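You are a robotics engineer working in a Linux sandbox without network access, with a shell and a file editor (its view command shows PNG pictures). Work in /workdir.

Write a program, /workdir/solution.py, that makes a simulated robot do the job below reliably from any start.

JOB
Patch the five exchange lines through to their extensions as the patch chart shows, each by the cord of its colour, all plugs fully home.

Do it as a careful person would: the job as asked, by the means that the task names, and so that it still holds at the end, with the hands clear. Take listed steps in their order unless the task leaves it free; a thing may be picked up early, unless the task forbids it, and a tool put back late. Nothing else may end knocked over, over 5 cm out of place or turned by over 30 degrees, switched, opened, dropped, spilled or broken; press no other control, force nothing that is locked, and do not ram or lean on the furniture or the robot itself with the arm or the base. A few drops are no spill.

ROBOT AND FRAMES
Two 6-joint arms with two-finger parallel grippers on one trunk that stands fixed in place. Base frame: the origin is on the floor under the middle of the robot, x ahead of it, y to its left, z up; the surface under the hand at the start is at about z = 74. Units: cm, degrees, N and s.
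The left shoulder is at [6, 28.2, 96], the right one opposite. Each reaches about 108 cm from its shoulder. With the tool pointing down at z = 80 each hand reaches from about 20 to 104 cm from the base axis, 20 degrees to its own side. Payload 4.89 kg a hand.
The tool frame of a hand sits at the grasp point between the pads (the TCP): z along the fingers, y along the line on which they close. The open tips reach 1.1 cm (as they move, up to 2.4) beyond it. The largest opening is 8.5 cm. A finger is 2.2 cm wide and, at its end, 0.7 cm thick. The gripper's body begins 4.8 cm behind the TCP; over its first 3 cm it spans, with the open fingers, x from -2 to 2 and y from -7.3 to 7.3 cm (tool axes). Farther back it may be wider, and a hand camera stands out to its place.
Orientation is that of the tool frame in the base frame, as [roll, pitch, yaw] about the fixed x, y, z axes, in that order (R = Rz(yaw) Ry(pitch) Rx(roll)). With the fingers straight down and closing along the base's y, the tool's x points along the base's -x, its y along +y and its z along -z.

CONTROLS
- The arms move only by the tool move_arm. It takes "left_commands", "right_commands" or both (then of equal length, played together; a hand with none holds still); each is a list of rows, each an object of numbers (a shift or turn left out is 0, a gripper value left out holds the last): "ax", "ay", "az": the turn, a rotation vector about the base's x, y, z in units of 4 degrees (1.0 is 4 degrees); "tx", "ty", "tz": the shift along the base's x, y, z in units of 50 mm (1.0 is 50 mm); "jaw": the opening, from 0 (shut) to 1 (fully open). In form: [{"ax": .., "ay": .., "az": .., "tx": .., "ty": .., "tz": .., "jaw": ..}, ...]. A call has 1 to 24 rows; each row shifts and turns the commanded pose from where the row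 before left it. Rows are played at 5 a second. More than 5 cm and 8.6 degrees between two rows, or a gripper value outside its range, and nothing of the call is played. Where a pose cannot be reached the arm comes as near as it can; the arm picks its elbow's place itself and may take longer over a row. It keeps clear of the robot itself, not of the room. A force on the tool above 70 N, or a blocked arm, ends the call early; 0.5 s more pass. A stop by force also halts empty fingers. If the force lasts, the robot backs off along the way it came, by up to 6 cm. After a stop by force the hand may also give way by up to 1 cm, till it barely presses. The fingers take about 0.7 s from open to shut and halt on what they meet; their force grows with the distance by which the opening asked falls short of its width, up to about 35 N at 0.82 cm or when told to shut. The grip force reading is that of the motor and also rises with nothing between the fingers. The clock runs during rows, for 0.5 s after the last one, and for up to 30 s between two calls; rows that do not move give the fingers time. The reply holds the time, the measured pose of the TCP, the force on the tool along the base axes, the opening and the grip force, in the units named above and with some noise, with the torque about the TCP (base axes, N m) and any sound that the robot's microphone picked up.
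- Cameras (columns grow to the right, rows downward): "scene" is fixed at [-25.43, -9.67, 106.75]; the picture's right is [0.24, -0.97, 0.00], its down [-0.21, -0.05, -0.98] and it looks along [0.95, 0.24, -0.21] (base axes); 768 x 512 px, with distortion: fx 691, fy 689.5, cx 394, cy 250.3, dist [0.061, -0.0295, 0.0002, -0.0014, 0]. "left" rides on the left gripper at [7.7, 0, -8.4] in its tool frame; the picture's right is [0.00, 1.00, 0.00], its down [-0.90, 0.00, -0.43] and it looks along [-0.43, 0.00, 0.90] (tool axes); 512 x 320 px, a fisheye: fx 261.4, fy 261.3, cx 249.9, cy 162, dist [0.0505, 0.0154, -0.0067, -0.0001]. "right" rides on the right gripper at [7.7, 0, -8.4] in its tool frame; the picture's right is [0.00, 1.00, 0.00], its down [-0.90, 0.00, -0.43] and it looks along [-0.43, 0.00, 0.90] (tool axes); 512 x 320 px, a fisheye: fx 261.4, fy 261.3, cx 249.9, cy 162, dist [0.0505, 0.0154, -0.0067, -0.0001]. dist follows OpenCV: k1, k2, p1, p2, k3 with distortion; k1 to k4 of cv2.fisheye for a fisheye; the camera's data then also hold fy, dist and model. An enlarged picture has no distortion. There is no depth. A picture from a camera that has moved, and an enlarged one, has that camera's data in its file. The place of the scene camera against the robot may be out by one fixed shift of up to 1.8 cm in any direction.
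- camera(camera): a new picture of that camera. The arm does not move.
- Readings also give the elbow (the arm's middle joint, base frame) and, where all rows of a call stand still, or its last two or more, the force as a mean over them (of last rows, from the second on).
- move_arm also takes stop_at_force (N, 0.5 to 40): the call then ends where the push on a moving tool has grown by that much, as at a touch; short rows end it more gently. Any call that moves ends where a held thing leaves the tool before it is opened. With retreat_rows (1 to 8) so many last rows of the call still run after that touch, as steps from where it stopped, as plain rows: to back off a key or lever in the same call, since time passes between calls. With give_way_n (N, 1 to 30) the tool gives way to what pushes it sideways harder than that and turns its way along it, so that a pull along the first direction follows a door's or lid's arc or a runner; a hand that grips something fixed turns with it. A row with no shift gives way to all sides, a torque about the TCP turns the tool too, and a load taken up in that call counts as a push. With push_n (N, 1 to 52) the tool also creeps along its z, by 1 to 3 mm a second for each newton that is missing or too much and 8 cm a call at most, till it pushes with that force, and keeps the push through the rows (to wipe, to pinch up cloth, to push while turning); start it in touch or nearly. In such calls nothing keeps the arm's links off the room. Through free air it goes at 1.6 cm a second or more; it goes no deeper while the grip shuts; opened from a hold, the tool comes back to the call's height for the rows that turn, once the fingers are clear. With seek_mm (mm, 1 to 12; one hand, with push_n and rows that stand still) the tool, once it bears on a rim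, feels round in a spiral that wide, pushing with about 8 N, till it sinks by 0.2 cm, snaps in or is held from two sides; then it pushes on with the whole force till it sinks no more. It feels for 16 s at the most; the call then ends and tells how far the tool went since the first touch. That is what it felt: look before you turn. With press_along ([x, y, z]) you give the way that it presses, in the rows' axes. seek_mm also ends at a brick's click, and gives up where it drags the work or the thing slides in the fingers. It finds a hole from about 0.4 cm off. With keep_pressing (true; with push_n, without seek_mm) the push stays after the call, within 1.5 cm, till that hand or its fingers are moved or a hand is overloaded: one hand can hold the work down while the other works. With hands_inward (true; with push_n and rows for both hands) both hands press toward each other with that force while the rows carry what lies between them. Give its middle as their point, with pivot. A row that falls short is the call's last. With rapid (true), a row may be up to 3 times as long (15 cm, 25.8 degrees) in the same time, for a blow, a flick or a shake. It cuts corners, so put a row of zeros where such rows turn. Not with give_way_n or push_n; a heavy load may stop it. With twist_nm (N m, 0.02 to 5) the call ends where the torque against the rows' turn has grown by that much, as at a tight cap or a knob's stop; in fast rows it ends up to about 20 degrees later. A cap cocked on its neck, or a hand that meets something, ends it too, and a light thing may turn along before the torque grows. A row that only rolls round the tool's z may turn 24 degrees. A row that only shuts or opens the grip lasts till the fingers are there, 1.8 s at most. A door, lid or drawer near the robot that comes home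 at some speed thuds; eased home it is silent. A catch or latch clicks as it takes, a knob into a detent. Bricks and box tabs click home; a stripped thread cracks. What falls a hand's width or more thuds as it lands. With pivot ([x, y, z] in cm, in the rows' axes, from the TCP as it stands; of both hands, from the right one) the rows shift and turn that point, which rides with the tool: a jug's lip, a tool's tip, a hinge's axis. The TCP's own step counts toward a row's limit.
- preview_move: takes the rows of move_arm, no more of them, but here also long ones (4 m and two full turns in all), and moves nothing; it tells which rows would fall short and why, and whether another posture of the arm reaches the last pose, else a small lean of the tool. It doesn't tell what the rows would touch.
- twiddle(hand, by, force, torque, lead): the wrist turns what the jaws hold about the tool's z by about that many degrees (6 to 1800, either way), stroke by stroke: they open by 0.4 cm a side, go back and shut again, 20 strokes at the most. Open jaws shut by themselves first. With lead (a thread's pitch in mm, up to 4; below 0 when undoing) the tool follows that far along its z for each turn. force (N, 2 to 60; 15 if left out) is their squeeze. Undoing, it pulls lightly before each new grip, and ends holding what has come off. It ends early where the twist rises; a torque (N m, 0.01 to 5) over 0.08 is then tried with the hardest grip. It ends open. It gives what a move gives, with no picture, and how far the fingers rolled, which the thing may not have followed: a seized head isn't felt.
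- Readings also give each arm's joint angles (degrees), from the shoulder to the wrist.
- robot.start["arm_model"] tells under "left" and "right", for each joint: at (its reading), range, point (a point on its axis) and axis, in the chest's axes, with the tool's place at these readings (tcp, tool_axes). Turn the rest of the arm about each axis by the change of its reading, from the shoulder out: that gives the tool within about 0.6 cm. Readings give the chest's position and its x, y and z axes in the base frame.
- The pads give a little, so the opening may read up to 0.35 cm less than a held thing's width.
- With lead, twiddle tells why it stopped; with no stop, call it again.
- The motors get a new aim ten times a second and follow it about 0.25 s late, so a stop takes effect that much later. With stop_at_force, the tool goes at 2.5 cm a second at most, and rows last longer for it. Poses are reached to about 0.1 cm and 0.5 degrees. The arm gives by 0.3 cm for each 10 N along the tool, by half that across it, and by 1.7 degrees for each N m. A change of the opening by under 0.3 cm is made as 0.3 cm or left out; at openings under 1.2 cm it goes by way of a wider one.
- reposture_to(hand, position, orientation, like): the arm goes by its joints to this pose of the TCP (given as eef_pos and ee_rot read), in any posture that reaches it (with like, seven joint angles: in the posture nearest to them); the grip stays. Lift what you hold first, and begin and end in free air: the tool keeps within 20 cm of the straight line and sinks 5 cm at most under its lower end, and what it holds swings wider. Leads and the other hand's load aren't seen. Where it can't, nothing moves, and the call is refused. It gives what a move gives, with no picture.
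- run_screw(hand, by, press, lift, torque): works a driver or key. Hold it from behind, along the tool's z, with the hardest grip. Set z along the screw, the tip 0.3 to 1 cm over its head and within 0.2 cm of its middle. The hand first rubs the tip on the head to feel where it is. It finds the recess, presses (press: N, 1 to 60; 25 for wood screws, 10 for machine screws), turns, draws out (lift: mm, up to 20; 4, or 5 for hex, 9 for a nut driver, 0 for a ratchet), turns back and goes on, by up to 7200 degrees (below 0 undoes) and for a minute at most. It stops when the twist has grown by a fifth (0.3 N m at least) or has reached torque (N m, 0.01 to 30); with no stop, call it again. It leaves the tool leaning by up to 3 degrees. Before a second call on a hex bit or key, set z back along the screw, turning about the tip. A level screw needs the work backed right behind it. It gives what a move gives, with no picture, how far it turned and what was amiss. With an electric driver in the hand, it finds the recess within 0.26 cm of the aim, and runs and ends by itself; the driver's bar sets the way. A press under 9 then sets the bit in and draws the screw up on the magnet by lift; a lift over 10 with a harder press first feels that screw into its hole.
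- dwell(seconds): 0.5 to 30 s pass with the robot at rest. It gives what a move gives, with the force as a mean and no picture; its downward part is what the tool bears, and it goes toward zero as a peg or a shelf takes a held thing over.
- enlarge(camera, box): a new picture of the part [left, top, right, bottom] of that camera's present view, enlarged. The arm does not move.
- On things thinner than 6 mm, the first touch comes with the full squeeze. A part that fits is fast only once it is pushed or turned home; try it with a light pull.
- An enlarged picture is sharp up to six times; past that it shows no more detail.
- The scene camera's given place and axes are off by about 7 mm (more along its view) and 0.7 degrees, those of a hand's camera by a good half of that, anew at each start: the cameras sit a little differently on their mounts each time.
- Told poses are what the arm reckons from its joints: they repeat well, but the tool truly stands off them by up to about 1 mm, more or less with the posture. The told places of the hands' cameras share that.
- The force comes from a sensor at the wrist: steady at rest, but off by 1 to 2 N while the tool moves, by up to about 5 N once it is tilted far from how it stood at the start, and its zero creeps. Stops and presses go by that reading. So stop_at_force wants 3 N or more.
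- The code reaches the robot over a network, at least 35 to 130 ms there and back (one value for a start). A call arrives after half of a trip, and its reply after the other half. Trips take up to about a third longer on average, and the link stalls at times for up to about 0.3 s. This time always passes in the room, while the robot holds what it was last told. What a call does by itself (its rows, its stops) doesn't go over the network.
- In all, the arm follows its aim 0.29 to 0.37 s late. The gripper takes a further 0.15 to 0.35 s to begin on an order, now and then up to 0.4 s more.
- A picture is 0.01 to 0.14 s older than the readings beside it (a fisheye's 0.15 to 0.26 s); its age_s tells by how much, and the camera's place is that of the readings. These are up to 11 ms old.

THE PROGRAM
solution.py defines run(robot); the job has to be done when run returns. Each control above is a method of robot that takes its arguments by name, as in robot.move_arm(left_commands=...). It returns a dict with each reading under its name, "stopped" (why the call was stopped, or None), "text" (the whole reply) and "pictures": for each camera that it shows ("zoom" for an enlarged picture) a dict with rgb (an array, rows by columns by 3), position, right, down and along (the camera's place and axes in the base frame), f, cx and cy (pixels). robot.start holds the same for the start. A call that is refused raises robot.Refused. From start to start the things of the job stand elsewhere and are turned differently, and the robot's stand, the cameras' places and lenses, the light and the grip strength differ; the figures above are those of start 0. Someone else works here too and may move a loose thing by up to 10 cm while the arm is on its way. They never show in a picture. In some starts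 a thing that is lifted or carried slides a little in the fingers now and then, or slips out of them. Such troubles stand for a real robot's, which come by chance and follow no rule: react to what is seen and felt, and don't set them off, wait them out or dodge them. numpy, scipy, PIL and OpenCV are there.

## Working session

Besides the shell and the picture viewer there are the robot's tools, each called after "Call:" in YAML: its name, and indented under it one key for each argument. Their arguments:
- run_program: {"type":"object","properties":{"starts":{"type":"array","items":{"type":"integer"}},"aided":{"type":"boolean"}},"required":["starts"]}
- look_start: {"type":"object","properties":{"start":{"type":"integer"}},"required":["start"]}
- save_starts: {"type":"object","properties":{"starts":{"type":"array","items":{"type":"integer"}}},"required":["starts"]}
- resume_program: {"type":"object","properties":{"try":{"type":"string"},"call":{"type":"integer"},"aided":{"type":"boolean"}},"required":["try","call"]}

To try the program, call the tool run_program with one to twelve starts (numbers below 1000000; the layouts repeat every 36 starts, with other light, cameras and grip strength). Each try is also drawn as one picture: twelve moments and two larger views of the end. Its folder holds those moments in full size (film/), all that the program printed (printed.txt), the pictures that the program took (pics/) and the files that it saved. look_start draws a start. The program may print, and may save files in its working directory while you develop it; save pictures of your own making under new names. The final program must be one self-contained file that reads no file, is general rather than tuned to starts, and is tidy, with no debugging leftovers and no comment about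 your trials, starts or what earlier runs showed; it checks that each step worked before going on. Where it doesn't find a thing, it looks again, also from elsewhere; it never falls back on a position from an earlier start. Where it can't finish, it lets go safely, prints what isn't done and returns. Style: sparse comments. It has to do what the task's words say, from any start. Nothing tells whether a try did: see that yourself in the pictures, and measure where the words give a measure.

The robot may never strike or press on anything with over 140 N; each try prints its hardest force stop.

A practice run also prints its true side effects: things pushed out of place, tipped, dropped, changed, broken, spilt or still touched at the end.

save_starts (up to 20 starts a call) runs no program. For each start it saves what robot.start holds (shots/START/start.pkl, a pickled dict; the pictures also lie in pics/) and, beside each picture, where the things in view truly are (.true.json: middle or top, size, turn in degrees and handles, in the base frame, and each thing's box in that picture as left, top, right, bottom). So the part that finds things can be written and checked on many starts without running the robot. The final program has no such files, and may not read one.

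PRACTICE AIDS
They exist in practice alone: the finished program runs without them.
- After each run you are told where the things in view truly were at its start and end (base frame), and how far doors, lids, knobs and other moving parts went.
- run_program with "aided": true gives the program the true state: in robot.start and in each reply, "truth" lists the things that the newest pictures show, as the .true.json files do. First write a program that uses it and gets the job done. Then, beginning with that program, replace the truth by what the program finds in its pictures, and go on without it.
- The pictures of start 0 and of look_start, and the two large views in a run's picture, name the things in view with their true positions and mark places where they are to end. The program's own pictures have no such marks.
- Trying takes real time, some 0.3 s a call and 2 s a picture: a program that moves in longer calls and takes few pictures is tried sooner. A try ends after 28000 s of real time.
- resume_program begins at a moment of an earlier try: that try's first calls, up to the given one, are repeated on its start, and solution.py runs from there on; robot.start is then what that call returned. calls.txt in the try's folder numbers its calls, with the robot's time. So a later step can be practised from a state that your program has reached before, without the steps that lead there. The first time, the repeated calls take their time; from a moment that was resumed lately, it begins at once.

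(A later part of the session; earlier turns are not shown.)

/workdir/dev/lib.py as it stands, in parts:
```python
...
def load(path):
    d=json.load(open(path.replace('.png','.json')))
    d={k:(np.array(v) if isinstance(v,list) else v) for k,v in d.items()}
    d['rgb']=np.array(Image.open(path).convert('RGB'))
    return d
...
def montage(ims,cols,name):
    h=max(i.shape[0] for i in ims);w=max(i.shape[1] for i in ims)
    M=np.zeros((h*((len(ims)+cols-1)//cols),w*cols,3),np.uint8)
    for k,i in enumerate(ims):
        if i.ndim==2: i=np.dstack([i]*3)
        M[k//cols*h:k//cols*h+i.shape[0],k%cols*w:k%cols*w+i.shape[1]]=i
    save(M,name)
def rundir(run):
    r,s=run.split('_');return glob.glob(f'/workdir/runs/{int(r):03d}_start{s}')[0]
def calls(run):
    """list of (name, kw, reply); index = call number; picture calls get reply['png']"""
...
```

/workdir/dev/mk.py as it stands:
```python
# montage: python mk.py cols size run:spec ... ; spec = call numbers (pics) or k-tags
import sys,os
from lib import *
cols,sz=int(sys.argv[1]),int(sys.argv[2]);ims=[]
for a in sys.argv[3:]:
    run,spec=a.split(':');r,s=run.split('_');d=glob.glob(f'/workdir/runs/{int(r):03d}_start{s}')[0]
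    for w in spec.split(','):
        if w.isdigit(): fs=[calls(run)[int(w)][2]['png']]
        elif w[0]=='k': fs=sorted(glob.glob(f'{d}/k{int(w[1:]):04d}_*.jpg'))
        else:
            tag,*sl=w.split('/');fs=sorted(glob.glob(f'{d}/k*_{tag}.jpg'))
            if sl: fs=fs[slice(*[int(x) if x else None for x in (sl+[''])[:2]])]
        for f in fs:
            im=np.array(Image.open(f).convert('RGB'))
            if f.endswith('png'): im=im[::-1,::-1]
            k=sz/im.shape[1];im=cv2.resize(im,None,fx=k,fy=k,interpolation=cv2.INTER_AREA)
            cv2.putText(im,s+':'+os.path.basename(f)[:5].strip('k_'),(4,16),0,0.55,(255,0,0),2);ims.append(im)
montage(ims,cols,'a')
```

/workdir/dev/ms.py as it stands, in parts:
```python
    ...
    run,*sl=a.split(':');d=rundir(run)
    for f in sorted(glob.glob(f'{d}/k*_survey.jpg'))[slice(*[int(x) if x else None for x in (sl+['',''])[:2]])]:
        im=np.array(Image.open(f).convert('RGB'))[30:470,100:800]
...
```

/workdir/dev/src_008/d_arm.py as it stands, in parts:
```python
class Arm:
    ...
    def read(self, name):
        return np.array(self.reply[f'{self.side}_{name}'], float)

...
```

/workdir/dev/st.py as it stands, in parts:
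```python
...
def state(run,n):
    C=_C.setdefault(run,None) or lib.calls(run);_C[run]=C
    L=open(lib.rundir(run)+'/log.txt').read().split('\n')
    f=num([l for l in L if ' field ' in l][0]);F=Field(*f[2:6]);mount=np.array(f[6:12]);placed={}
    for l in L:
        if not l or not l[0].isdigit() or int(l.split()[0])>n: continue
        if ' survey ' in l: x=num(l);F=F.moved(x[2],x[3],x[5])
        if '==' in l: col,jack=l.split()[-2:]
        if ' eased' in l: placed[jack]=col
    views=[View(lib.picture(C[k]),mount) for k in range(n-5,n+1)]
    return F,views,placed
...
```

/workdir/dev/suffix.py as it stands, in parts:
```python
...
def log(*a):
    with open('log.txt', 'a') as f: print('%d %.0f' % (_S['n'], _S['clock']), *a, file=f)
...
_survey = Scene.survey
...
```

View /workdir/view/a.png

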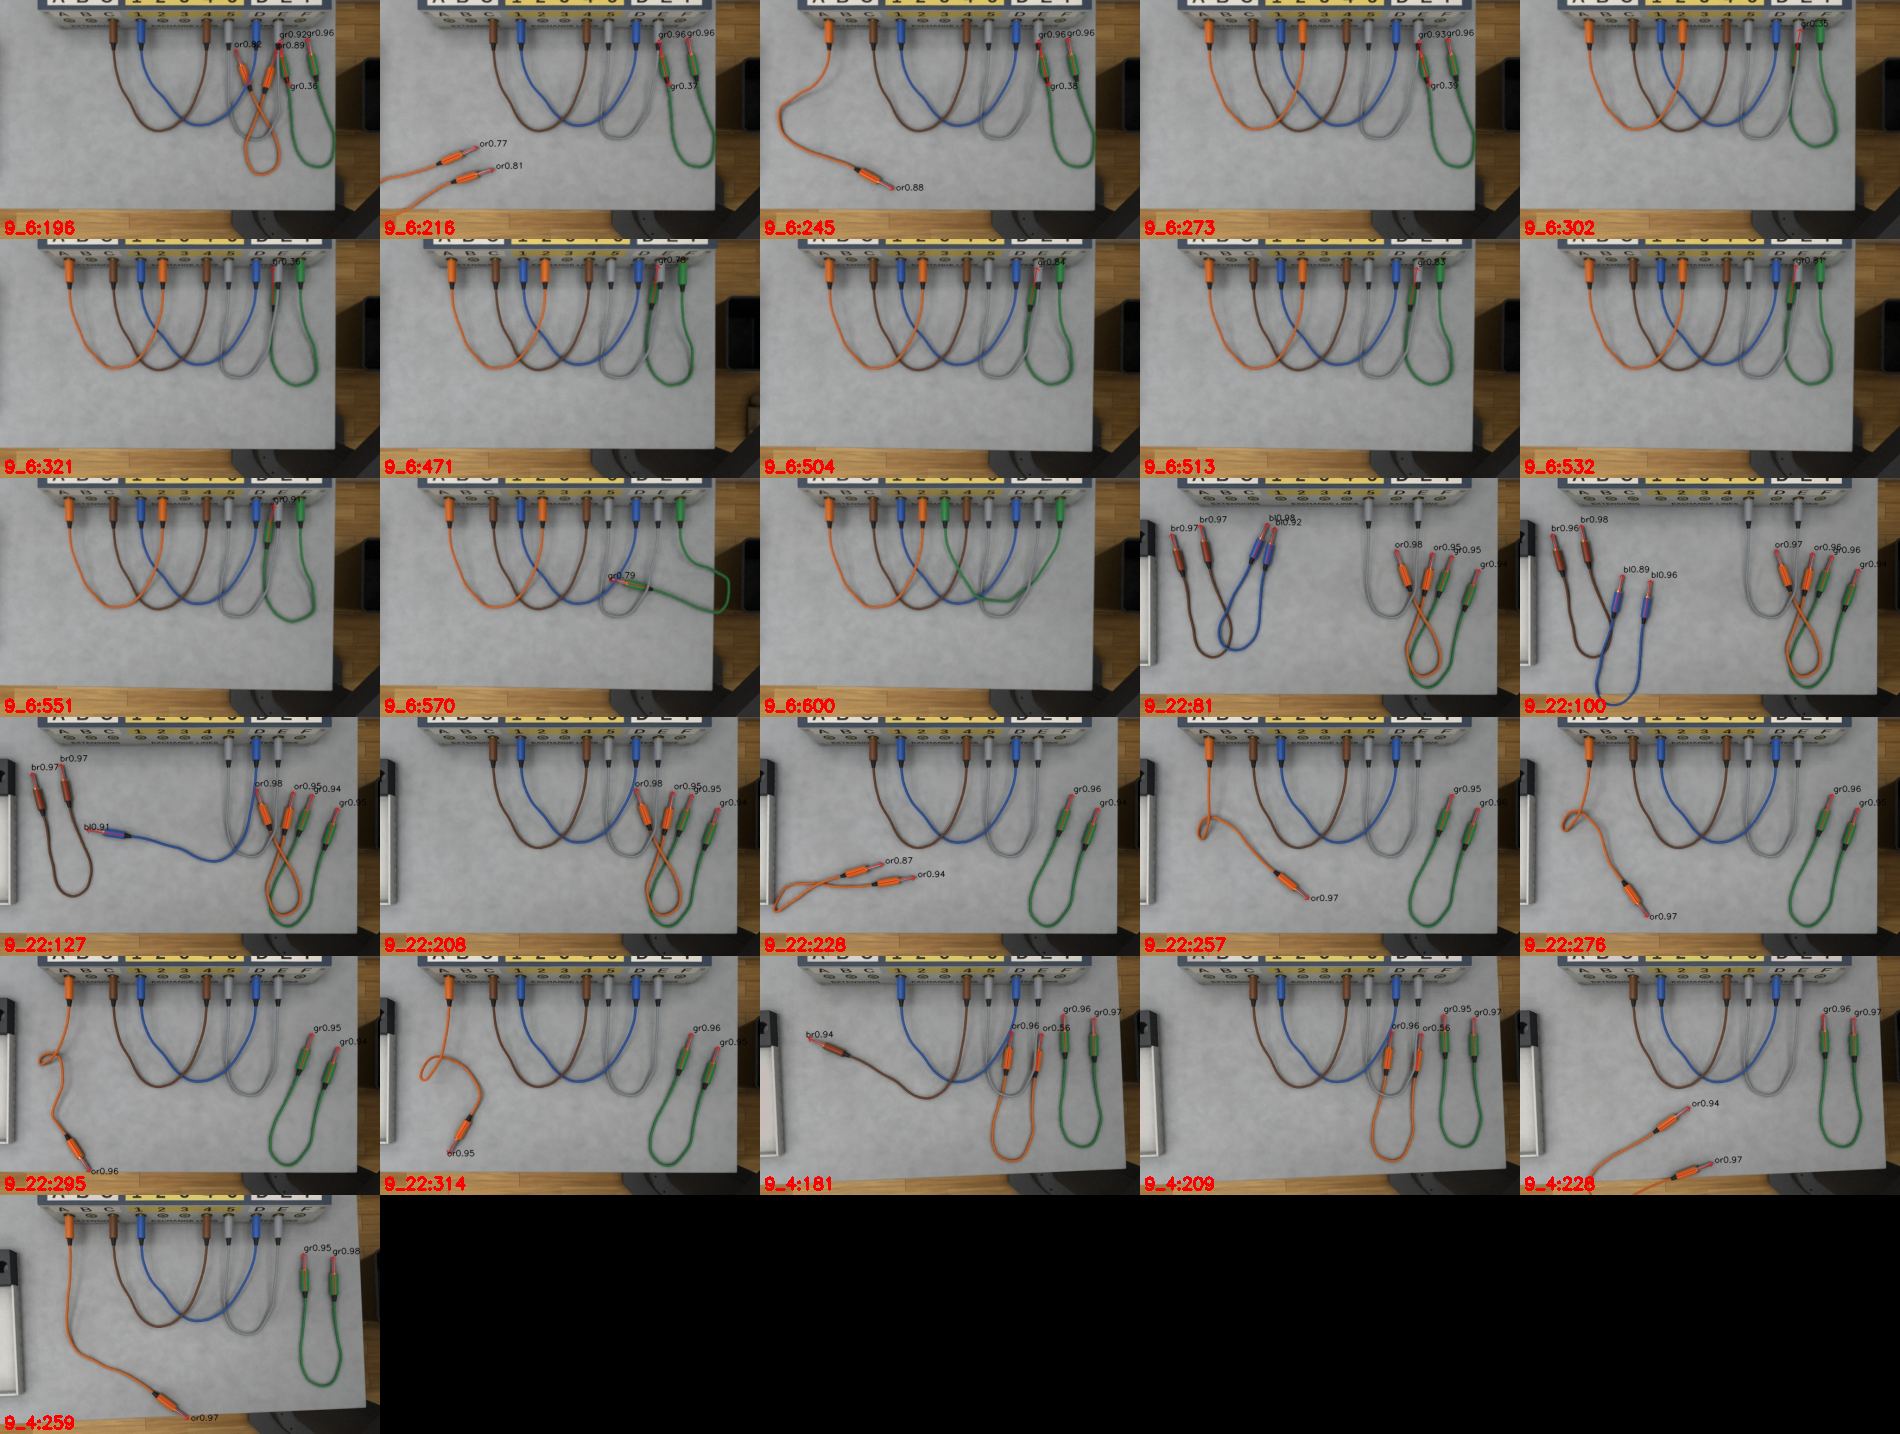

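```bash
cd /workdir/dev && cat > md.py <<'E'
# first drag of a colour in each run: plan, then the next two surveys.  python md.py colour run run ...
import sys,os
from lib import *
ims=[];col=sys.argv[1]
for run in sys.argv[2:]:
    d=rundir(run);L=open(d+'/log.txt').read().split('\n')
    ns=[int(l.split()[0]) for l in L if f'== {col} drag' in l]
    if not ns: continue
    n=ns[0];S=[f for f in sorted(glob.glob(d+'/k*_survey.jpg')) if int(os.path.basename(f)[1:5])>n][:2]
    for f in [d+'/k%04d_drag.jpg'%n]+S:
        im=np.array(Image.open(f).convert('RGB'))[60:520,20:760];im=cv2.resize(im,None,fx=.425,fy=.425,interpolation=cv2.INTER_AREA)
        cv2.putText(im,run,(4,14),0,0.5,(255,0,0),2);ims.append(im)
montage(ims,6,'a')
E
python md.py orange 9_0 9_1 9_4 9_5 9_6 9_7 9_8 9_9 9_10 9_11 9_22 9_31; python - <<'E'
import pickle,numpy as np
s=pickle.load(open('/workdir/shots/0/start.pkl','rb'))
m=s['arm_model']['left']
print([(j['at'],j['range']) for j in (m['joints'] if 'joints' in m else m) if isinstance(j,dict)] if not isinstance(m,dict) or 'joints' in m else m)
import lib
from scipy.spatial.transform import Rotation as R
rows=[]
for run in ('9_22','9_6','9_4'):
  for c in lib.calls(run):
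    r=c[2];A=R.from_euler('xyz',r['left_ee_rot'],degrees=True).as_matrix();p=np.array(r['left_eef_pos'])
    if A[2,2]<-.999:
        yaw=np.degrees(np.arctan2(-A[0,1],A[1,1]));b=np.degrees(np.arctan2(p[1]-28.2,p[0]-6));rows.append([yaw,b,*r['left_joint angles'],*p])
rows=np.array(rows);np.set_printoptions(precision=0,suppress=True,linewidth=150)
i=np.argsort(rows[:,8]);print(rows[i[[0,8,30,-30,-8,-1]]])
E
```

```text
{'at': [-0.17, -9.41, 0.0, 104.6, 95.21, 90.0, -0.17], 'range': [[-170.0, 170.0], [-95.0, 112.0], [0.0, 0.0], [2.0, 164.0], [-66.0, 273.0], [-170.0, 170.0], [-175.0, 175.0]], 'point': [[6.0, 42.0, 0.0], [6.04, 28.2, 0.0], [6.04, 28.2, 0.0], [-0.95, 41.28, 41.93], [38.09, 41.4, 38.39], [38.13, 28.7, 38.39], [48.13, 28.73, 28.39]], 'axis': [[0.0, 0.0, -1.0], [-0.003, 1.0, 0.0], [0.0, 0.0, 0.0], [-0.003, 1.0, 0.0], [0.003, -1.0, 0.0], [1.0, 0.003, 0.0004], [-0.0004, -0.0001, 1.0]], 'slides': [False, False, False, False, False, False, False], 'tcp': [48.14, 28.73, 14.19], 'tool_axes': [[-1.0, -0.0001, -0.0004], [-0.0001, 1.0, 0.0001], [0.0004, 0.0001, -1.0]]}Traceback (most recent call last):
  File "<stdin>", line 10, in <module>
KeyError: 'left_ee_rot'
```

View /workdir/view/a.png

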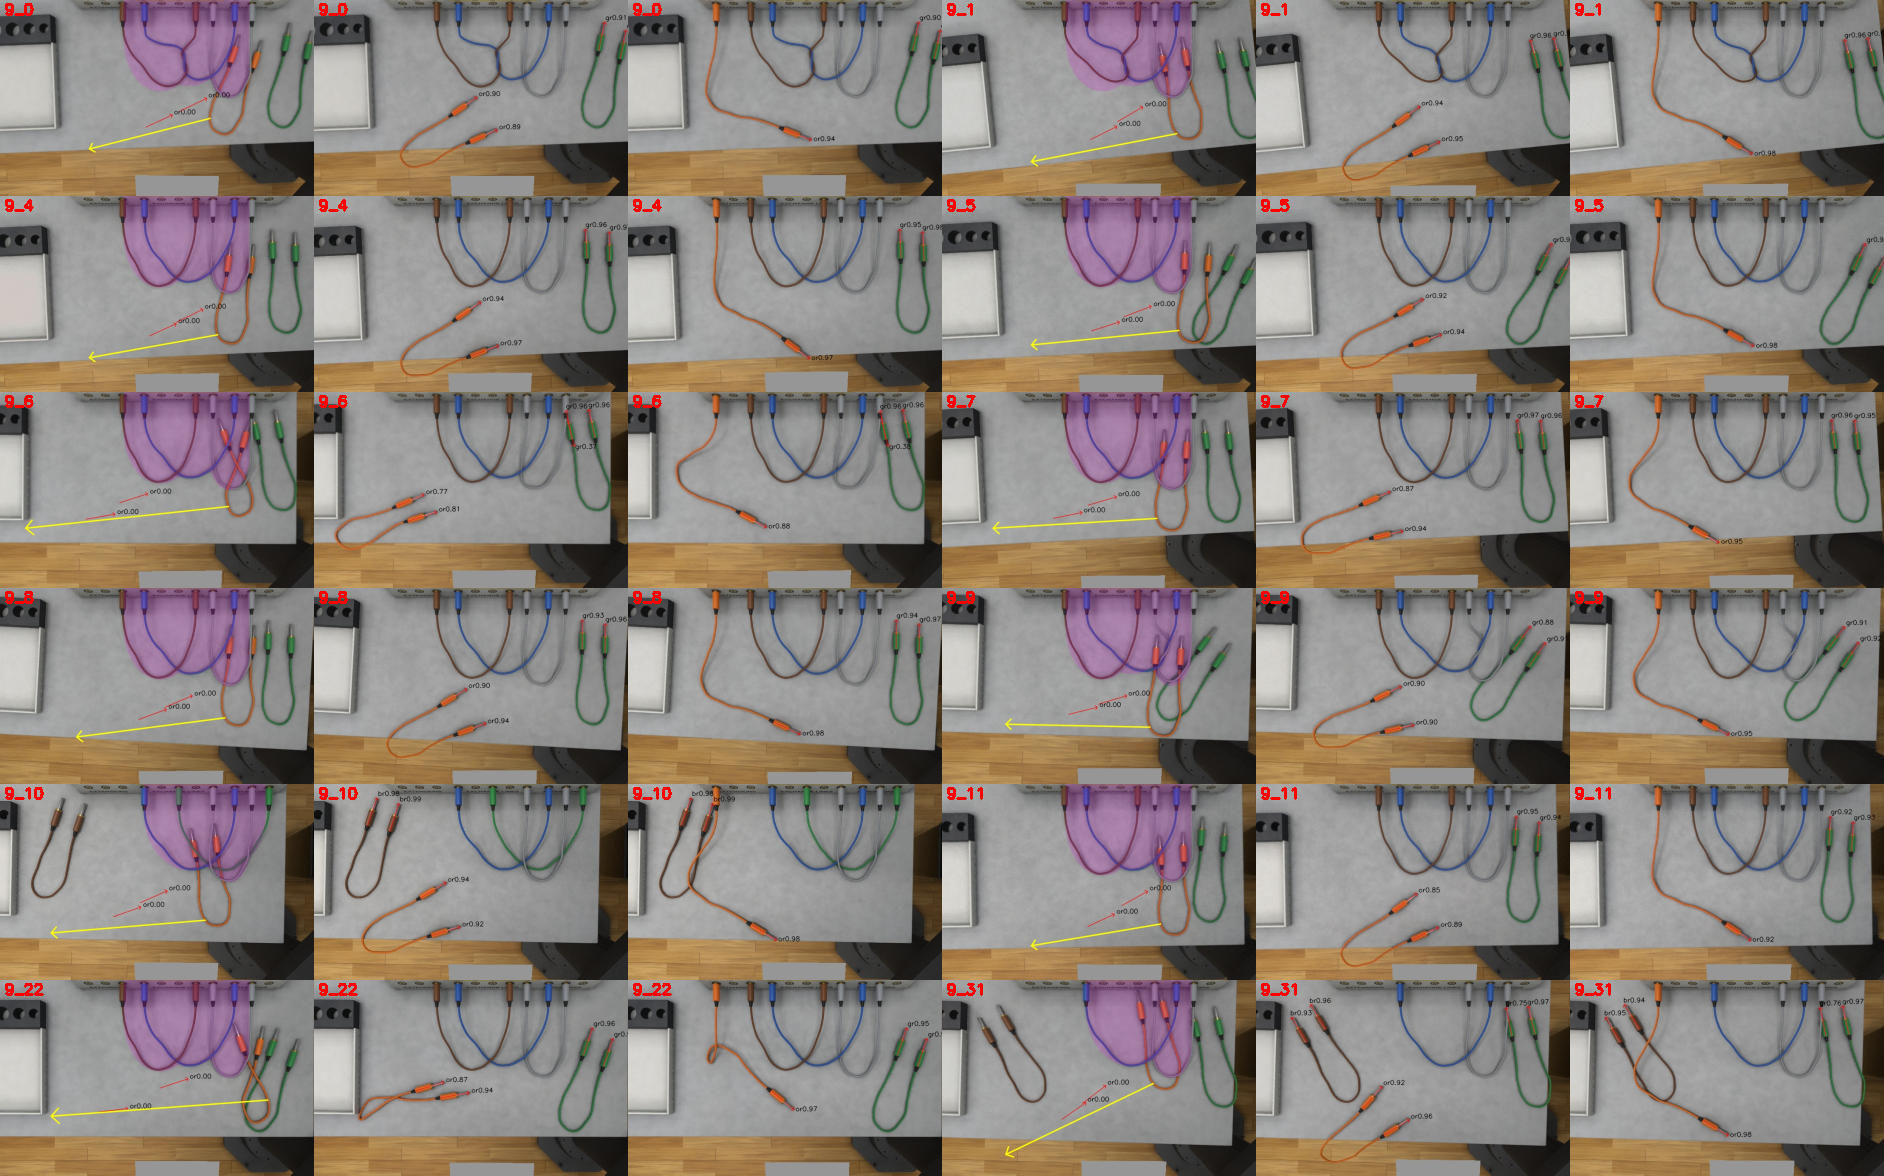

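```bash
cd /workdir/dev && python mk.py 5 380 9_7:175,176,321,322,148 9_10:k118,130 9_31:485,484,474 && python - <<'E'
import pickle,numpy as np,lib
from scipy.spatial.transform import Rotation as R
rows=[]
for run in ('9_22','9_6','9_4'):
  for c in lib.calls(run):
    r=c[2]
    if 'left_ee_rot' not in r: continue
    A=R.from_euler('xyz',r['left_ee_rot'],degrees=True).as_matrix();p=np.array(r['left_eef_pos'])
    if A[2,2]<-.999:
        yaw=np.degrees(np.arctan2(-A[0,1],A[1,1]));b=np.degrees(np.arctan2(p[1]-28.2,p[0]-6));rows.append([yaw,b,*r['left_joint angles'],*p])
rows=np.array(rows);np.set_printoptions(precision=0,suppress=True,linewidth=150)
i=np.argsort(rows[:,8]);print(rows[i[[0,8,30,-30,-8,-1]]]); print(np.percentile(rows[:,0]-rows[:,1]-rows[:,8],[0,5,50,95,100]))
E
grep -hE 'hold seen|ring|enter|seek' ../runs/009_start7/log.txt | cut -c1-95 | head -44
```

```text
38 63 hold seen [-1.53  0.    1.93] -0.8 true [-1.58  0.16  1.64] 90 [77.3, 79.0] 0.1
39 63 ring [-0.08  0.    0.08] 0.55
41 67 enter 0.31 [-0.19  0.36  0.1 ] stopped in row 10 (left hand): the force on the tool chang
42 73 seek 2.11 clock: 72.7 left_eef_pos: [52.27, -13.23, 79.8] left_ee_rot: [-179.3, -0.2, 131
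65 111 hold seen [-1.44  0.    1.96] 0.2 true [-1.47  0.11  1.57] 90 [77.4, 79.1] 0.3
66 111 ring [-0.11  0.    0.12] 0.63
68 117 enter 1.57 [ 0.68  3.43 -2.3 ] None
91 161 hold seen [-1.54  0.    1.92] 0.3 true [-1.63  0.15  1.63] 90 [77.5, 79.0] 0.2
92 161 ring [-0.11  0.    0.11] 0.57
94 166 enter 1.41 [ 0.16 -3.48 -1.5 ] stopped in row 13 (left hand): the force on the tool chan
118 206 hold seen [-1.38  0.    1.93] 0.7 true [-1.45  0.15  1.52] 90 [77.4, 79.1] 0.2
119 206 ring [-0.11  0.    0.11] 0.63
121 211 enter 1.61 [ 3.28  3.08 -0.5 ] None
144 258 hold seen [-1.53  0.    2.  ] -1.1 true [-1.54  0.1   1.62] 90 [77.4, 78.9] 0.1
145 258 ring [-0.07 -0.    0.12] 0.58
149 265 enter 0.43 [ 0.4   0.76 -1.8 ] stopped in row 10 (left hand): the force on the tool cha
150 271 seek 2.09 clock: 271.1 left_eef_pos: [61.44, -4.88, 79.83] left_ee_rot: [179.9, 0.2, 13
175 312 hold seen [-1.45  0.    1.92] -1.2 true [-1.45  0.19  1.52] 90 [77.3, 79.1] 0.0
176 312 ring [-0.09  0.    0.06] 0.53
201 358 hold seen [-1.46  0.    1.92] -1.4 true [-1.43  0.14  1.56] 90 [77.4, 79.1] -0.0
202 358 ring [-0.1  -0.    0.11] 0.57
207 366 enter 0.28 [ 0.26  0.91 -1.4 ] stopped in row 9 (left hand): the force on the tool chan
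208 373 seek 3.09 clock: 372.6 left_eef_pos: [74.2, 5.08, 79.78] left_ee_rot: [-179.5, -0.7, 13
263 471 hold seen [-1.58  0.    1.94] 0.9 true [-1.61  0.12  1.56] 90 [77.5, 79.1] 0.3
264 471 ring [-0.06 -0.    0.09] 0.6
269 479 enter 0.34 [ 0.47  0.82 -0.1 ] stopped in row 9 (left hand): the force on the tool chan
270 485 seek 2.06 clock: 485.0 left_eef_pos: [79.18, 11.0, 79.85] left_ee_rot: [-179.3, -1.7, 1
294 531 hold seen [-1.52  0.    1.91] 0.8 true [-1.5   0.15  1.48] 91 [77.4, 79.2] -0.0
295 531 ring [-0.07  0.    0.12] 0.6
297 536 enter 0.71 [ 0.07  0.07 -0.2 ] stopped in row 11 (left hand): the force on the tool cha
298 548 seek 2.62 clock: 548.4 left_eef_pos: [67.49, -0.28, 79.81] left_ee_rot: [-179.7, -1.6, 
321 591 hold seen [-1.58  0.    1.93] 0.7 true [-1.66  0.14  1.62] 90 [77.5, 79.0] 0.3
322 591 ring [-0.09  0.    0.09] 0.54
347 646 hold seen [-1.55  0.    1.94] 0.3 true [-1.61  0.12  1.54] 90 [77.5, 79.0] 0.3
348 646 ring [-0.15 -0.    0.11] 0.6
350 651 enter 1.48 [ 1.76 -1.51 -0.8 ] stopped in row 13 (left hand): the force on the tool cha
373 688 hold seen [-1.53  0.    1.96] -0.2 true [-1.56  0.15  1.63] 90 [77.4, 79.0] 0.2
374 688 ring [-0.08  0.    0.1 ] 0.56
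376 692 enter 0.94 [ 0.4   0.76 -1.1 ] stopped in row 12 (left hand): the force on the tool chaTraceback (most recent call last):
  File "/workdir/dev/mk.py", line 8, in <module>
    if w.isdigit(): fs=[calls(run)[int(w)][2]['png']]
                        ~~~~~~~~~~~~~~~~~~~~~^^^^^^^
KeyError: 'png'
```

View /workdir/view/a.png

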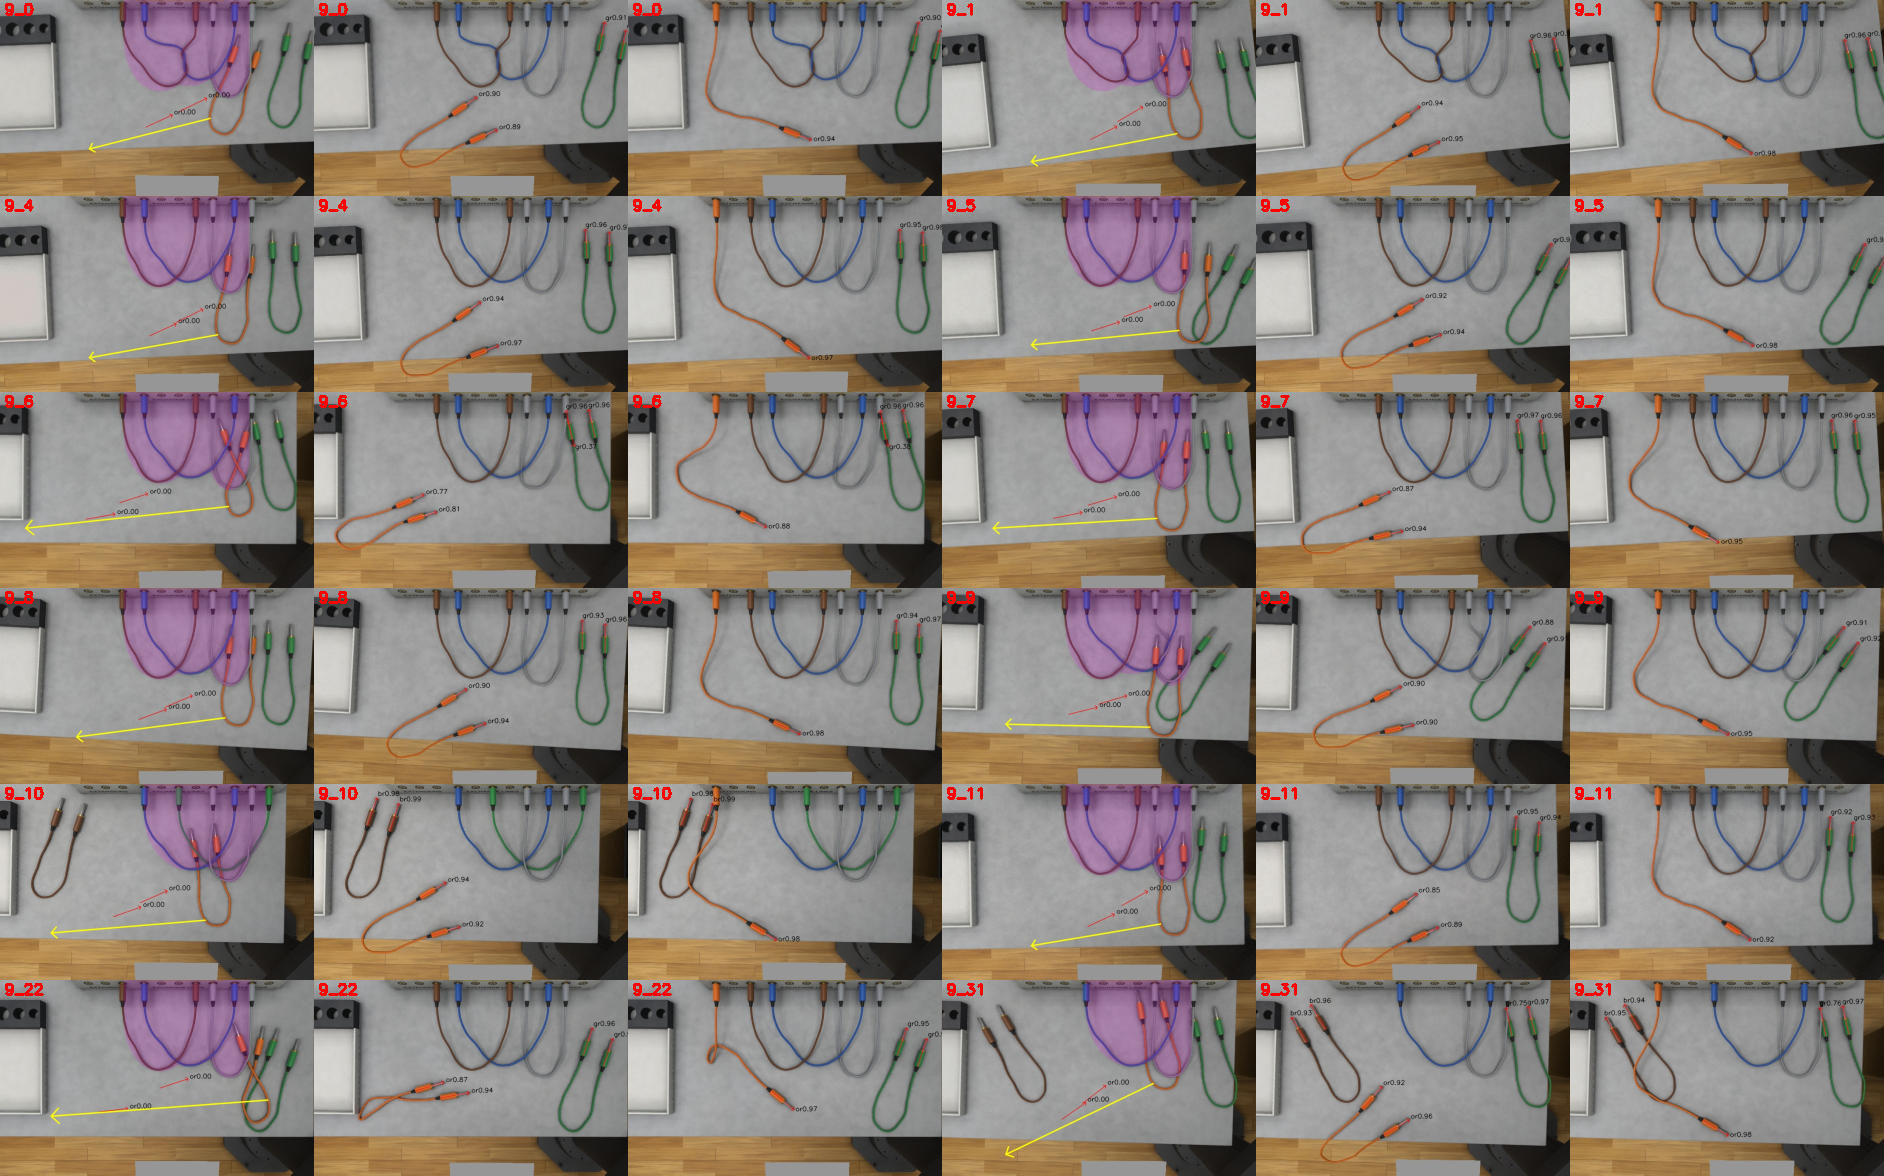

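```bash
cd /workdir/dev && python mk.py 5 380 9_7:175,176,321,322,66 9_10:130 9_31:485,484,474,401 && python - <<'E'
import pickle,numpy as np,lib
from scipy.spatial.transform import Rotation as R
rows=[]
for run in ('9_22','9_6','9_4'):
  for c in lib.calls(run):
    r=c[2]
    if 'left_ee_rot' not in r: continue
    A=R.from_euler('xyz',r['left_ee_rot'],degrees=True).as_matrix();p=np.array(r['left_eef_pos'])
    if A[2,2]<-.999:
        yaw=np.degrees(np.arctan2(-A[0,1],A[1,1]));b=np.degrees(np.arctan2(p[1]-28.2,p[0]-6));rows.append([yaw,b,*r['left_joint angles'],*p])
rows=np.array(rows);np.set_printoptions(precision=0,suppress=True,linewidth=150)
i=np.argsort(rows[:,8]);print(rows[i[[0,8,30,-30,-8,-1]]]); print(np.percentile(rows[:,0]-rows[:,1]-rows[:,8],[0,5,50,95,100]))
E
grep -h ' field ' ../runs/009_start*/log.txt; for s in 0 1 4 5 6 7 8 9 10 11 22 31; do echo $s $(grep ' ring ' ../runs/009_start$s/log.txt | awk '{print $NF}'); done
```

```text
[[-162.   -1.    1.   20.    0.  119.  139.   90. -160.   56.   28.   82.]
 [-163.   -4.    4.   24.    0.  123.  147.   90. -159.   54.   25.   78.]
 [ -94.   13.  -13.   33.    0.  105.  138.   90. -108.   67.   43.   78.]
 [  32.  -14.   13.   28.    0.  104.  132.   90.   45.   61.   15.   83.]
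 [  31.  -43.   40.   32.    0.  110.  142.   90.   71.   41.   -5.   77.]
 [ 105.    2.   -1.   31.    0.  113.  144.   90.  104.   61.   30.   77.]]
[-1. -0.  1.  5.  6.]
17 26 field [66.6   1.25 73.95] -47.19587362168904 [ 0.38  0.43  0.24 -0.39 -0.22  0.14]
17 27 field [65.64 -2.92 73.99] -50.72915964236411 [ 0.06 -0.21 -0.96  0.01  0.45  0.11]
17 27 field [62.1  -6.65 73.83] -43.94982704505865 [ 0.34 -0.24 -0.   -0.37  0.16  0.3 ]
17 28 field [65.42 -5.23 73.94] -45.95092102985465 [ 0.02  0.09 -0.81 -0.43 -0.06  0.11]
17 28 field [66.86 -1.99 73.93] -44.833703709429116 [-0.19  0.12  0.01  0.47  0.2   0.13]
17 27 field [64.44 -6.23 73.93] -43.3884403096294 [-0.4   0.11 -0.63  0.01 -0.47 -0.  ]
17 27 field [66.96 -1.89 73.91] -48.91933255222203 [-0.25 -0.04  0.05 -0.61  0.88 -0.07]
17 26 field [68.07 -0.45 73.98] -47.88480584082601 [-0.07  0.16 -0.5  -0.47  0.16  0.24]
17 27 field [62.9  -3.99 73.86] -44.67608871496337 [-0.16 -0.18  0.27 -0.37  0.05 -0.58]
17 26 field [66.83 -5.06 73.64] -48.116679655082905 [ 0.02 -0.44  0.17  0.37 -0.24 -0.71]
17 26 field [66.67 -1.62 73.94] -41.90174538523352 [-0.59 -0.29 -0.36  0.16  0.25 -0.11]
17 26 field [68.58 -4.69 73.96] -43.24785758401084 [ 0.52 -0.26 -0.26 -0.27 -0.1  -0.05]
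0 0.9 0.89 0.89 0.89 0.9 0.9 0.9 0.91 0.89 0.9
1 0.92 0.91 0.92 0.91 0.92 0.92 0.92 0.92 0.91 0.92
4 0.89 0.9 0.88 0.9 0.88 0.89 0.87 0.88 0.89 0.9
5 0.89 0.89 0.88 0.9 0.9 0.9 0.91 0.9 0.9 0.87
6 0.92 0.87 0.92 0.92 0.91 0.92 0.89 0.9 0.91 0.91
7 0.55 0.63 0.57 0.63 0.58 0.53 0.57 0.6 0.6 0.54 0.6 0.56
8 0.88 0.9 0.9 0.87 0.89 0.89 0.88 0.88 0.86 0.89
9 0.92 0.92 0.92 0.93 0.92 0.92 0.92 0.91 0.91 0.92
10 0.9 0.91 0.91 0.92 0.79 0.91 0.9 0.9 0.9 0.91
11 0.91 0.91 0.91 0.91 0.91 0.92 0.91 0.91 0.91 0.91
22 0.88 0.88 0.87 0.88 0.86 0.87 0.87 0.88 0.87 0.88
31 0.91 0.9 0.91 0.9 0.9 0.91 0.92 0.9 0.9 0.9
```

View /workdir/view/a.png

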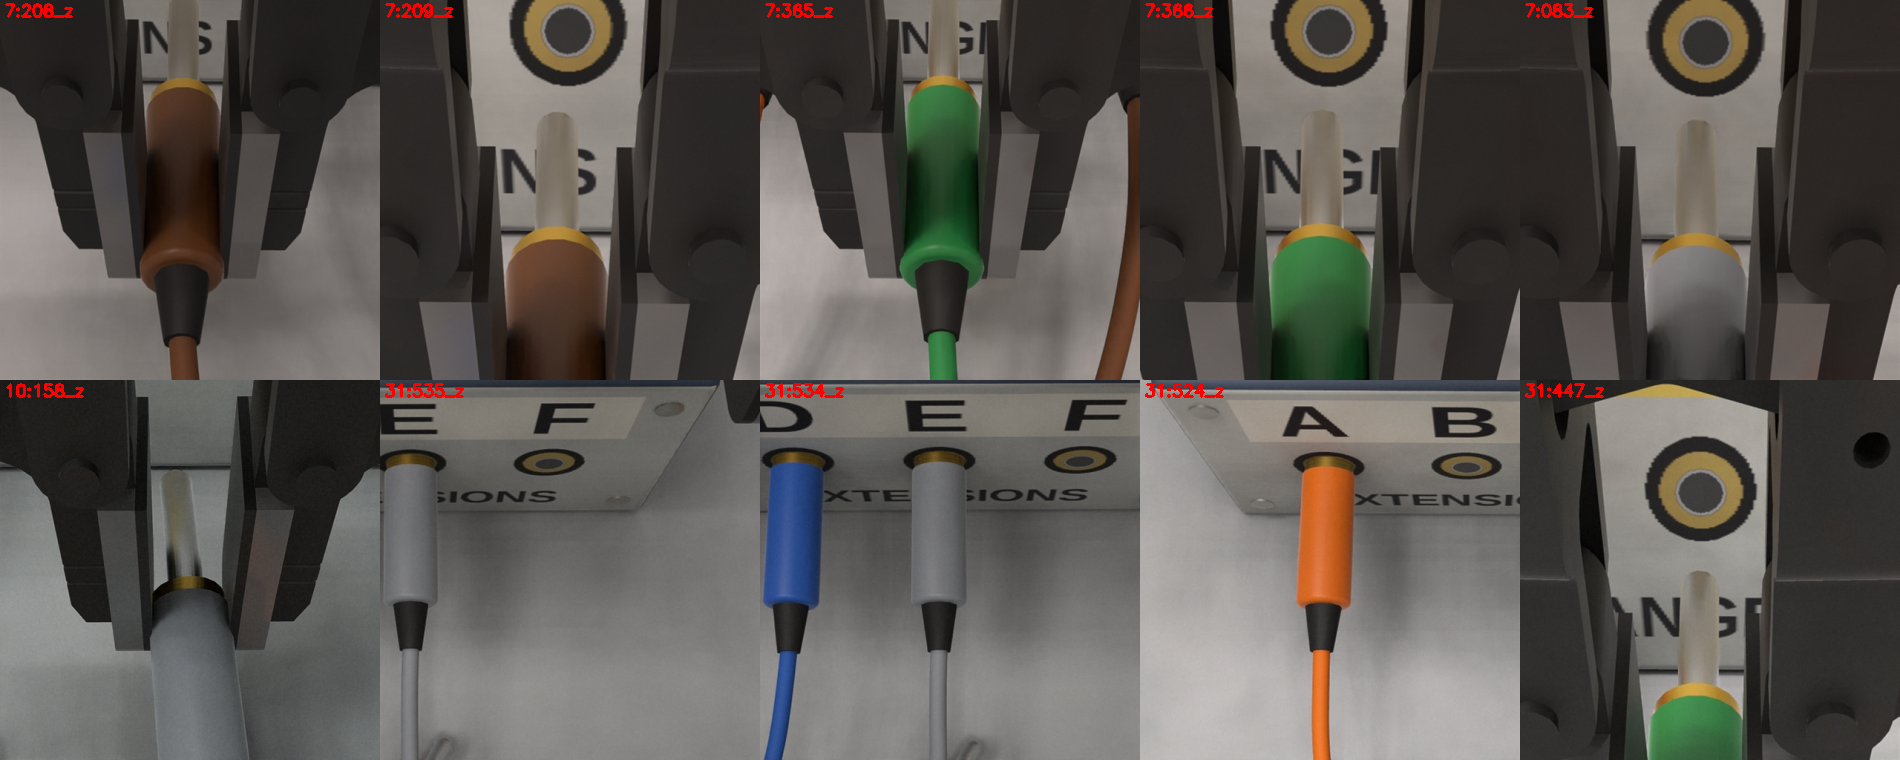

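```bash
cd /workdir/dev && python - <<'E'
import pickle,numpy as np,glob,lib
from scipy.spatial.transform import Rotation as R
np.set_printoptions(precision=2,suppress=True,linewidth=170)
rows=[]
for k in range(36):
    s=pickle.load(open(f'/workdir/shots/{k}/start.pkl','rb'));p=s['pictures']['left']
    A=R.from_euler('xyz',s['left_ee_rot'],degrees=True).as_matrix()
    rows.append([*(p['position']-np.array(s['left_eef_pos']))@A,*np.array(p['along'])@A,p['f'],p.get('fy'),p['cx'],p['cy'],*p['dist'],*p['rgb'].shape[:2],*s['chest position'],*np.array(s['arm_model']['left']['point'][1])])
rows=np.array(rows);print(rows.min(0));print(rows.max(0));print(rows[7]);print(rows[31]);print(list(s.keys()))
C=lib.calls('9_7');print(C[176][1],{k:v for k,v in C[176][2]['pictures']['zoom'].items()});C=lib.calls('9_31');print(C[401][1],C[401][2]['pictures']['zoom'])
E
```

```text
[  7.59  -0.04  -8.43  -0.43  -0.     0.9  261.4  261.3  249.9  162.     0.05   0.02  -0.01  -0.   320.   512.    -0.02  -0.02  95.98   4.86  28.2    0.  ]
[  7.73   0.04  -8.18  -0.43   0.     0.9  261.4  261.3  249.9  162.     0.05   0.02  -0.01  -0.   320.   512.     0.01   0.02  96.02  10.93  29.11   0.  ]
[  7.68   0.04  -8.38  -0.43   0.     0.9  261.4  261.3  249.9  162.     0.05   0.02  -0.01  -0.   320.   512.     0.01   0.    95.99   7.25  28.26   0.  ]
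[  7.65  -0.01  -8.41  -0.43  -0.     0.9  261.4  261.3  249.9  162.     0.05   0.02  -0.01  -0.   320.   512.    -0.01   0.02  96.01   8.04  28.35   0.  ]
['stopped', 'text', 'clock', 'left_eef_pos', 'left_ee_rot', 'left_wrist_force', 'left_ft_torque', 'left_gripper_width', 'left_grasp_force', 'left_joint angles', 'left_elbow', 'right_eef_pos', 'right_ee_rot', 'right_wrist_force', 'right_ft_torque', 'right_gripper_width', 'right_grasp_force', 'right_joint angles', 'right_elbow', 'chest position', 'chest axes', 'pictures', 'arm_model']
{'camera': 'left', 'box': [205, 234, 291, 320]} {'position': array([65.63, 14.81, 88.09]), 'right': array([0.74, 0.67, 0.  ]), 'down': array([ 0.6 , -0.67,  0.43]), 'along': array([ 0.29, -0.32, -0.9 ]), 'f': 1284.7, 'cx': 266.4, 'cy': -362.3, 'age_s': 0.213}
{'camera': 'left', 'box': [212, 234, 298, 320]} {'position': array([53.33,  4.3 , 88.48]), 'right': array([ 0.69,  0.73, -0.  ]), 'down': array([ 0.66, -0.62,  0.43]), 'along': array([ 0.31, -0.29, -0.9 ]), 'f': 1281.6, 'cx': 227.2, 'cy': -361.4, 'age_s': 0.2}
```

```bash
cd /workdir && grep -A7 -E 'seek (3|2\.[6-9])' runs/009_start{7,4}/log.txt | cut -d/ -f3 | cut -c1-90 | grep -E 'seek|push|eased'; echo; for s in 0 1 4 5 6 7 8 9 10 11 22 31; do echo $s $(grep -E ' push .* True [0-9]' runs/009_start$s/log.txt | awk '{print $4}') '| moved' $(grep ' survey ' runs/009_start$s/log.txt | tr -d '[]' | awk '{d=sqrt($4*$4+$5*$5); if(d>0.08)print d}'); done; echo; grep -hE 'Grasp' runs/009_start*/log.txt | grep -vE 'retreat=0.0, cost=0\.[0-2]' | cut -c1-110; python - <<'E'
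import sys;sys.path.insert(0,'dev');import lib
C=lib.calls('9_7');print(C[208][2]['text']);print(C[209][2]['text'][-400:])
E
```

```text
log.txt:208 373 seek 3.09 clock: 372.6 left_eef_pos: [74.2, 5.08, 79.78] left_ee_rot: [-17
log.txt-209 374 push 16 3.21 [-0.56  2.72 -0.5 ] False 1.4 True
log.txt-210 376 push 22 3.22 [-0.63  1.45 -0.5 ] False 1.4 True
log.txt-211 378 push 28 3.24 [-0.26  1.78 -0.2 ] False 1.4 True
log.txt-212 381 push 34 3.26 [-0.64  1.17 -0.9 ] False 1.4 True
log.txt-213 383 push 40 3.45 [ 1.95 37.35  3.3 ] False 1.4 False
log.txt-214 385 eased 3.47 [-0.15 15.45  0.2 ]
log.txt:298 548 seek 2.62 clock: 548.4 left_eef_pos: [67.49, -0.28, 79.81] left_ee_rot: [-
log.txt-299 551 push 16 3.21 [0.7  2.37 0.4 ] True 1.4 True
log.txt-300 552 eased 3.21 [0.05 0.99 0.1 ]
log.txt:157 272 seek 2.81 clock: 271.6 left_eef_pos: [62.56, -2.43, 80.08] left_ee_rot: [1
log.txt-158 273 push 16 2.86 [-0.09  1.78 -1.  ] False 1.39 True
log.txt-159 275 push 22 2.91 [-1.16  0.58 -2.6 ] False 1.39 True
log.txt-160 277 push 28 3.03 [-0.49 -0.96 -1.5 ] False 1.39 True
log.txt-161 280 push 34 3.32 [ 0.61 27.67  1.8 ] False 1.39 False
log.txt-162 282 push 40 4.69 [ 5.71 40.57  3.4 ] False 1.39 False
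log.txt-163 284 eased 4.63 [ 5.91 12.41 -3.  ]

0 16 22 16 22 16 22 16 22 22 22 | moved
1 22 16 22 22 22 16 22 16 28 16 | moved
4 22 28 22 16 22 22 22 16 22 | moved 0.142127 0.725328
5 28 22 28 22 16 22 28 16 16 28 | moved
6 22 28 28 16 22 16 22 28 16 22 | moved 0.155563
7 16 16 22 16 28 22 16 16 22 | moved 0.13
8 16 22 16 22 16 22 16 16 16 22 | moved
9 22 22 16 16 16 28 22 22 16 28 | moved
10 28 28 16 28 16 16 16 22 16 16 | moved
11 16 22 28 28 16 28 28 22 22 16 | moved
22 22 22 16 22 16 22 22 28 16 16 | moved
31 16 22 16 22 22 22 16 16 16 28 | moved

118 199 grasp Grasp(landing=3.6, opening=1.4, place=-1.1, retreat=0.0, cost=0.7837655544281006)
145 256 grasp Grasp(landing=3.6, opening=1.4, place=-1.1, retreat=0.0, cost=0.7912631034851074)
176 314 grasp Grasp(landing=-2.0, opening=2.4, place=-2.0, retreat=np.float64(1.299999999999999), cost=0.33283
117 204 grasp Grasp(landing=1.6, opening=2.4, place=-1.1, retreat=0.0, cost=0.3397998809814453)
572 942 grasp Grasp(landing=-1.1, opening=2.4, place=-1.1, retreat=np.float64(2.5), cost=0.01448427140712738)
clock: 372.6
left_eef_pos: [74.2, 5.08, 79.78]
left_ee_rot: [-179.5, -0.7, 132.4]
left_wrist_force: [-0.8, 1.9, -1.2]
left_mean force: [-4.46, 4.49, -0.57]
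left_ft_torque: [-0.04, -0.1, -0.06]
left_gripper_width: 1.4
left_grasp_force: 32.9
left_joint angles: [18.4, 50.0, 0.0, 69.3, 118.5, 89.9, -29.2]
left_elbow: [36.69, 31.01, 123.31]
right_eef_pos: [41.93, -47.97, 114.01]
right_ee_rot: [180.0, 0.0, -180.0]
right_wrist_force: [-0.2, 0.0, 0.3]
right_mean force: [-0.2, -0.09, 0.19]
right_ft_torque: [-0.03, -0.07, 0.02]
right_gripper_width: 8.51
right_grasp_force: 0.1
right_joint angles: [-31.1, -21.0, 0.0, 107.3, 86.3, 90.0, -31.0]
right_elbow: [-6.71, -33.49, 135.69]
left joints allow a turn about the tool's z of: [140.0, -200.0]
the left tool went since the first touch: [1.77, -2.18, 0.09]
chest position: [0.01, 0.0, 95.99]
chest axes: [[1.0, -0.0001, 0.0], [0.0001, 1.0, 0.0], [0.0, 0.0, 1.0]]
heard: snap
stopped in row 2 (left hand): it sank and bears again, or is held from two sides; the commanded pose is now the measured one
107.3, 86.3, 90.0, -31.0]
right_elbow: [-6.71, -33.49, 135.69]
left joints allow a turn about the tool's z of: [140.0, -200.0]
chest position: [0.01, 0.0, 95.99]
chest axes: [[1.0, -0.0001, 0.0], [0.0001, 1.0, -0.0001], [0.0, 0.0001, 1.0]]
stopped in row 5 (left hand): the force on the tool changed by as much as was asked; the commanded pose now lies on the row's line, as far along as the tool got
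```

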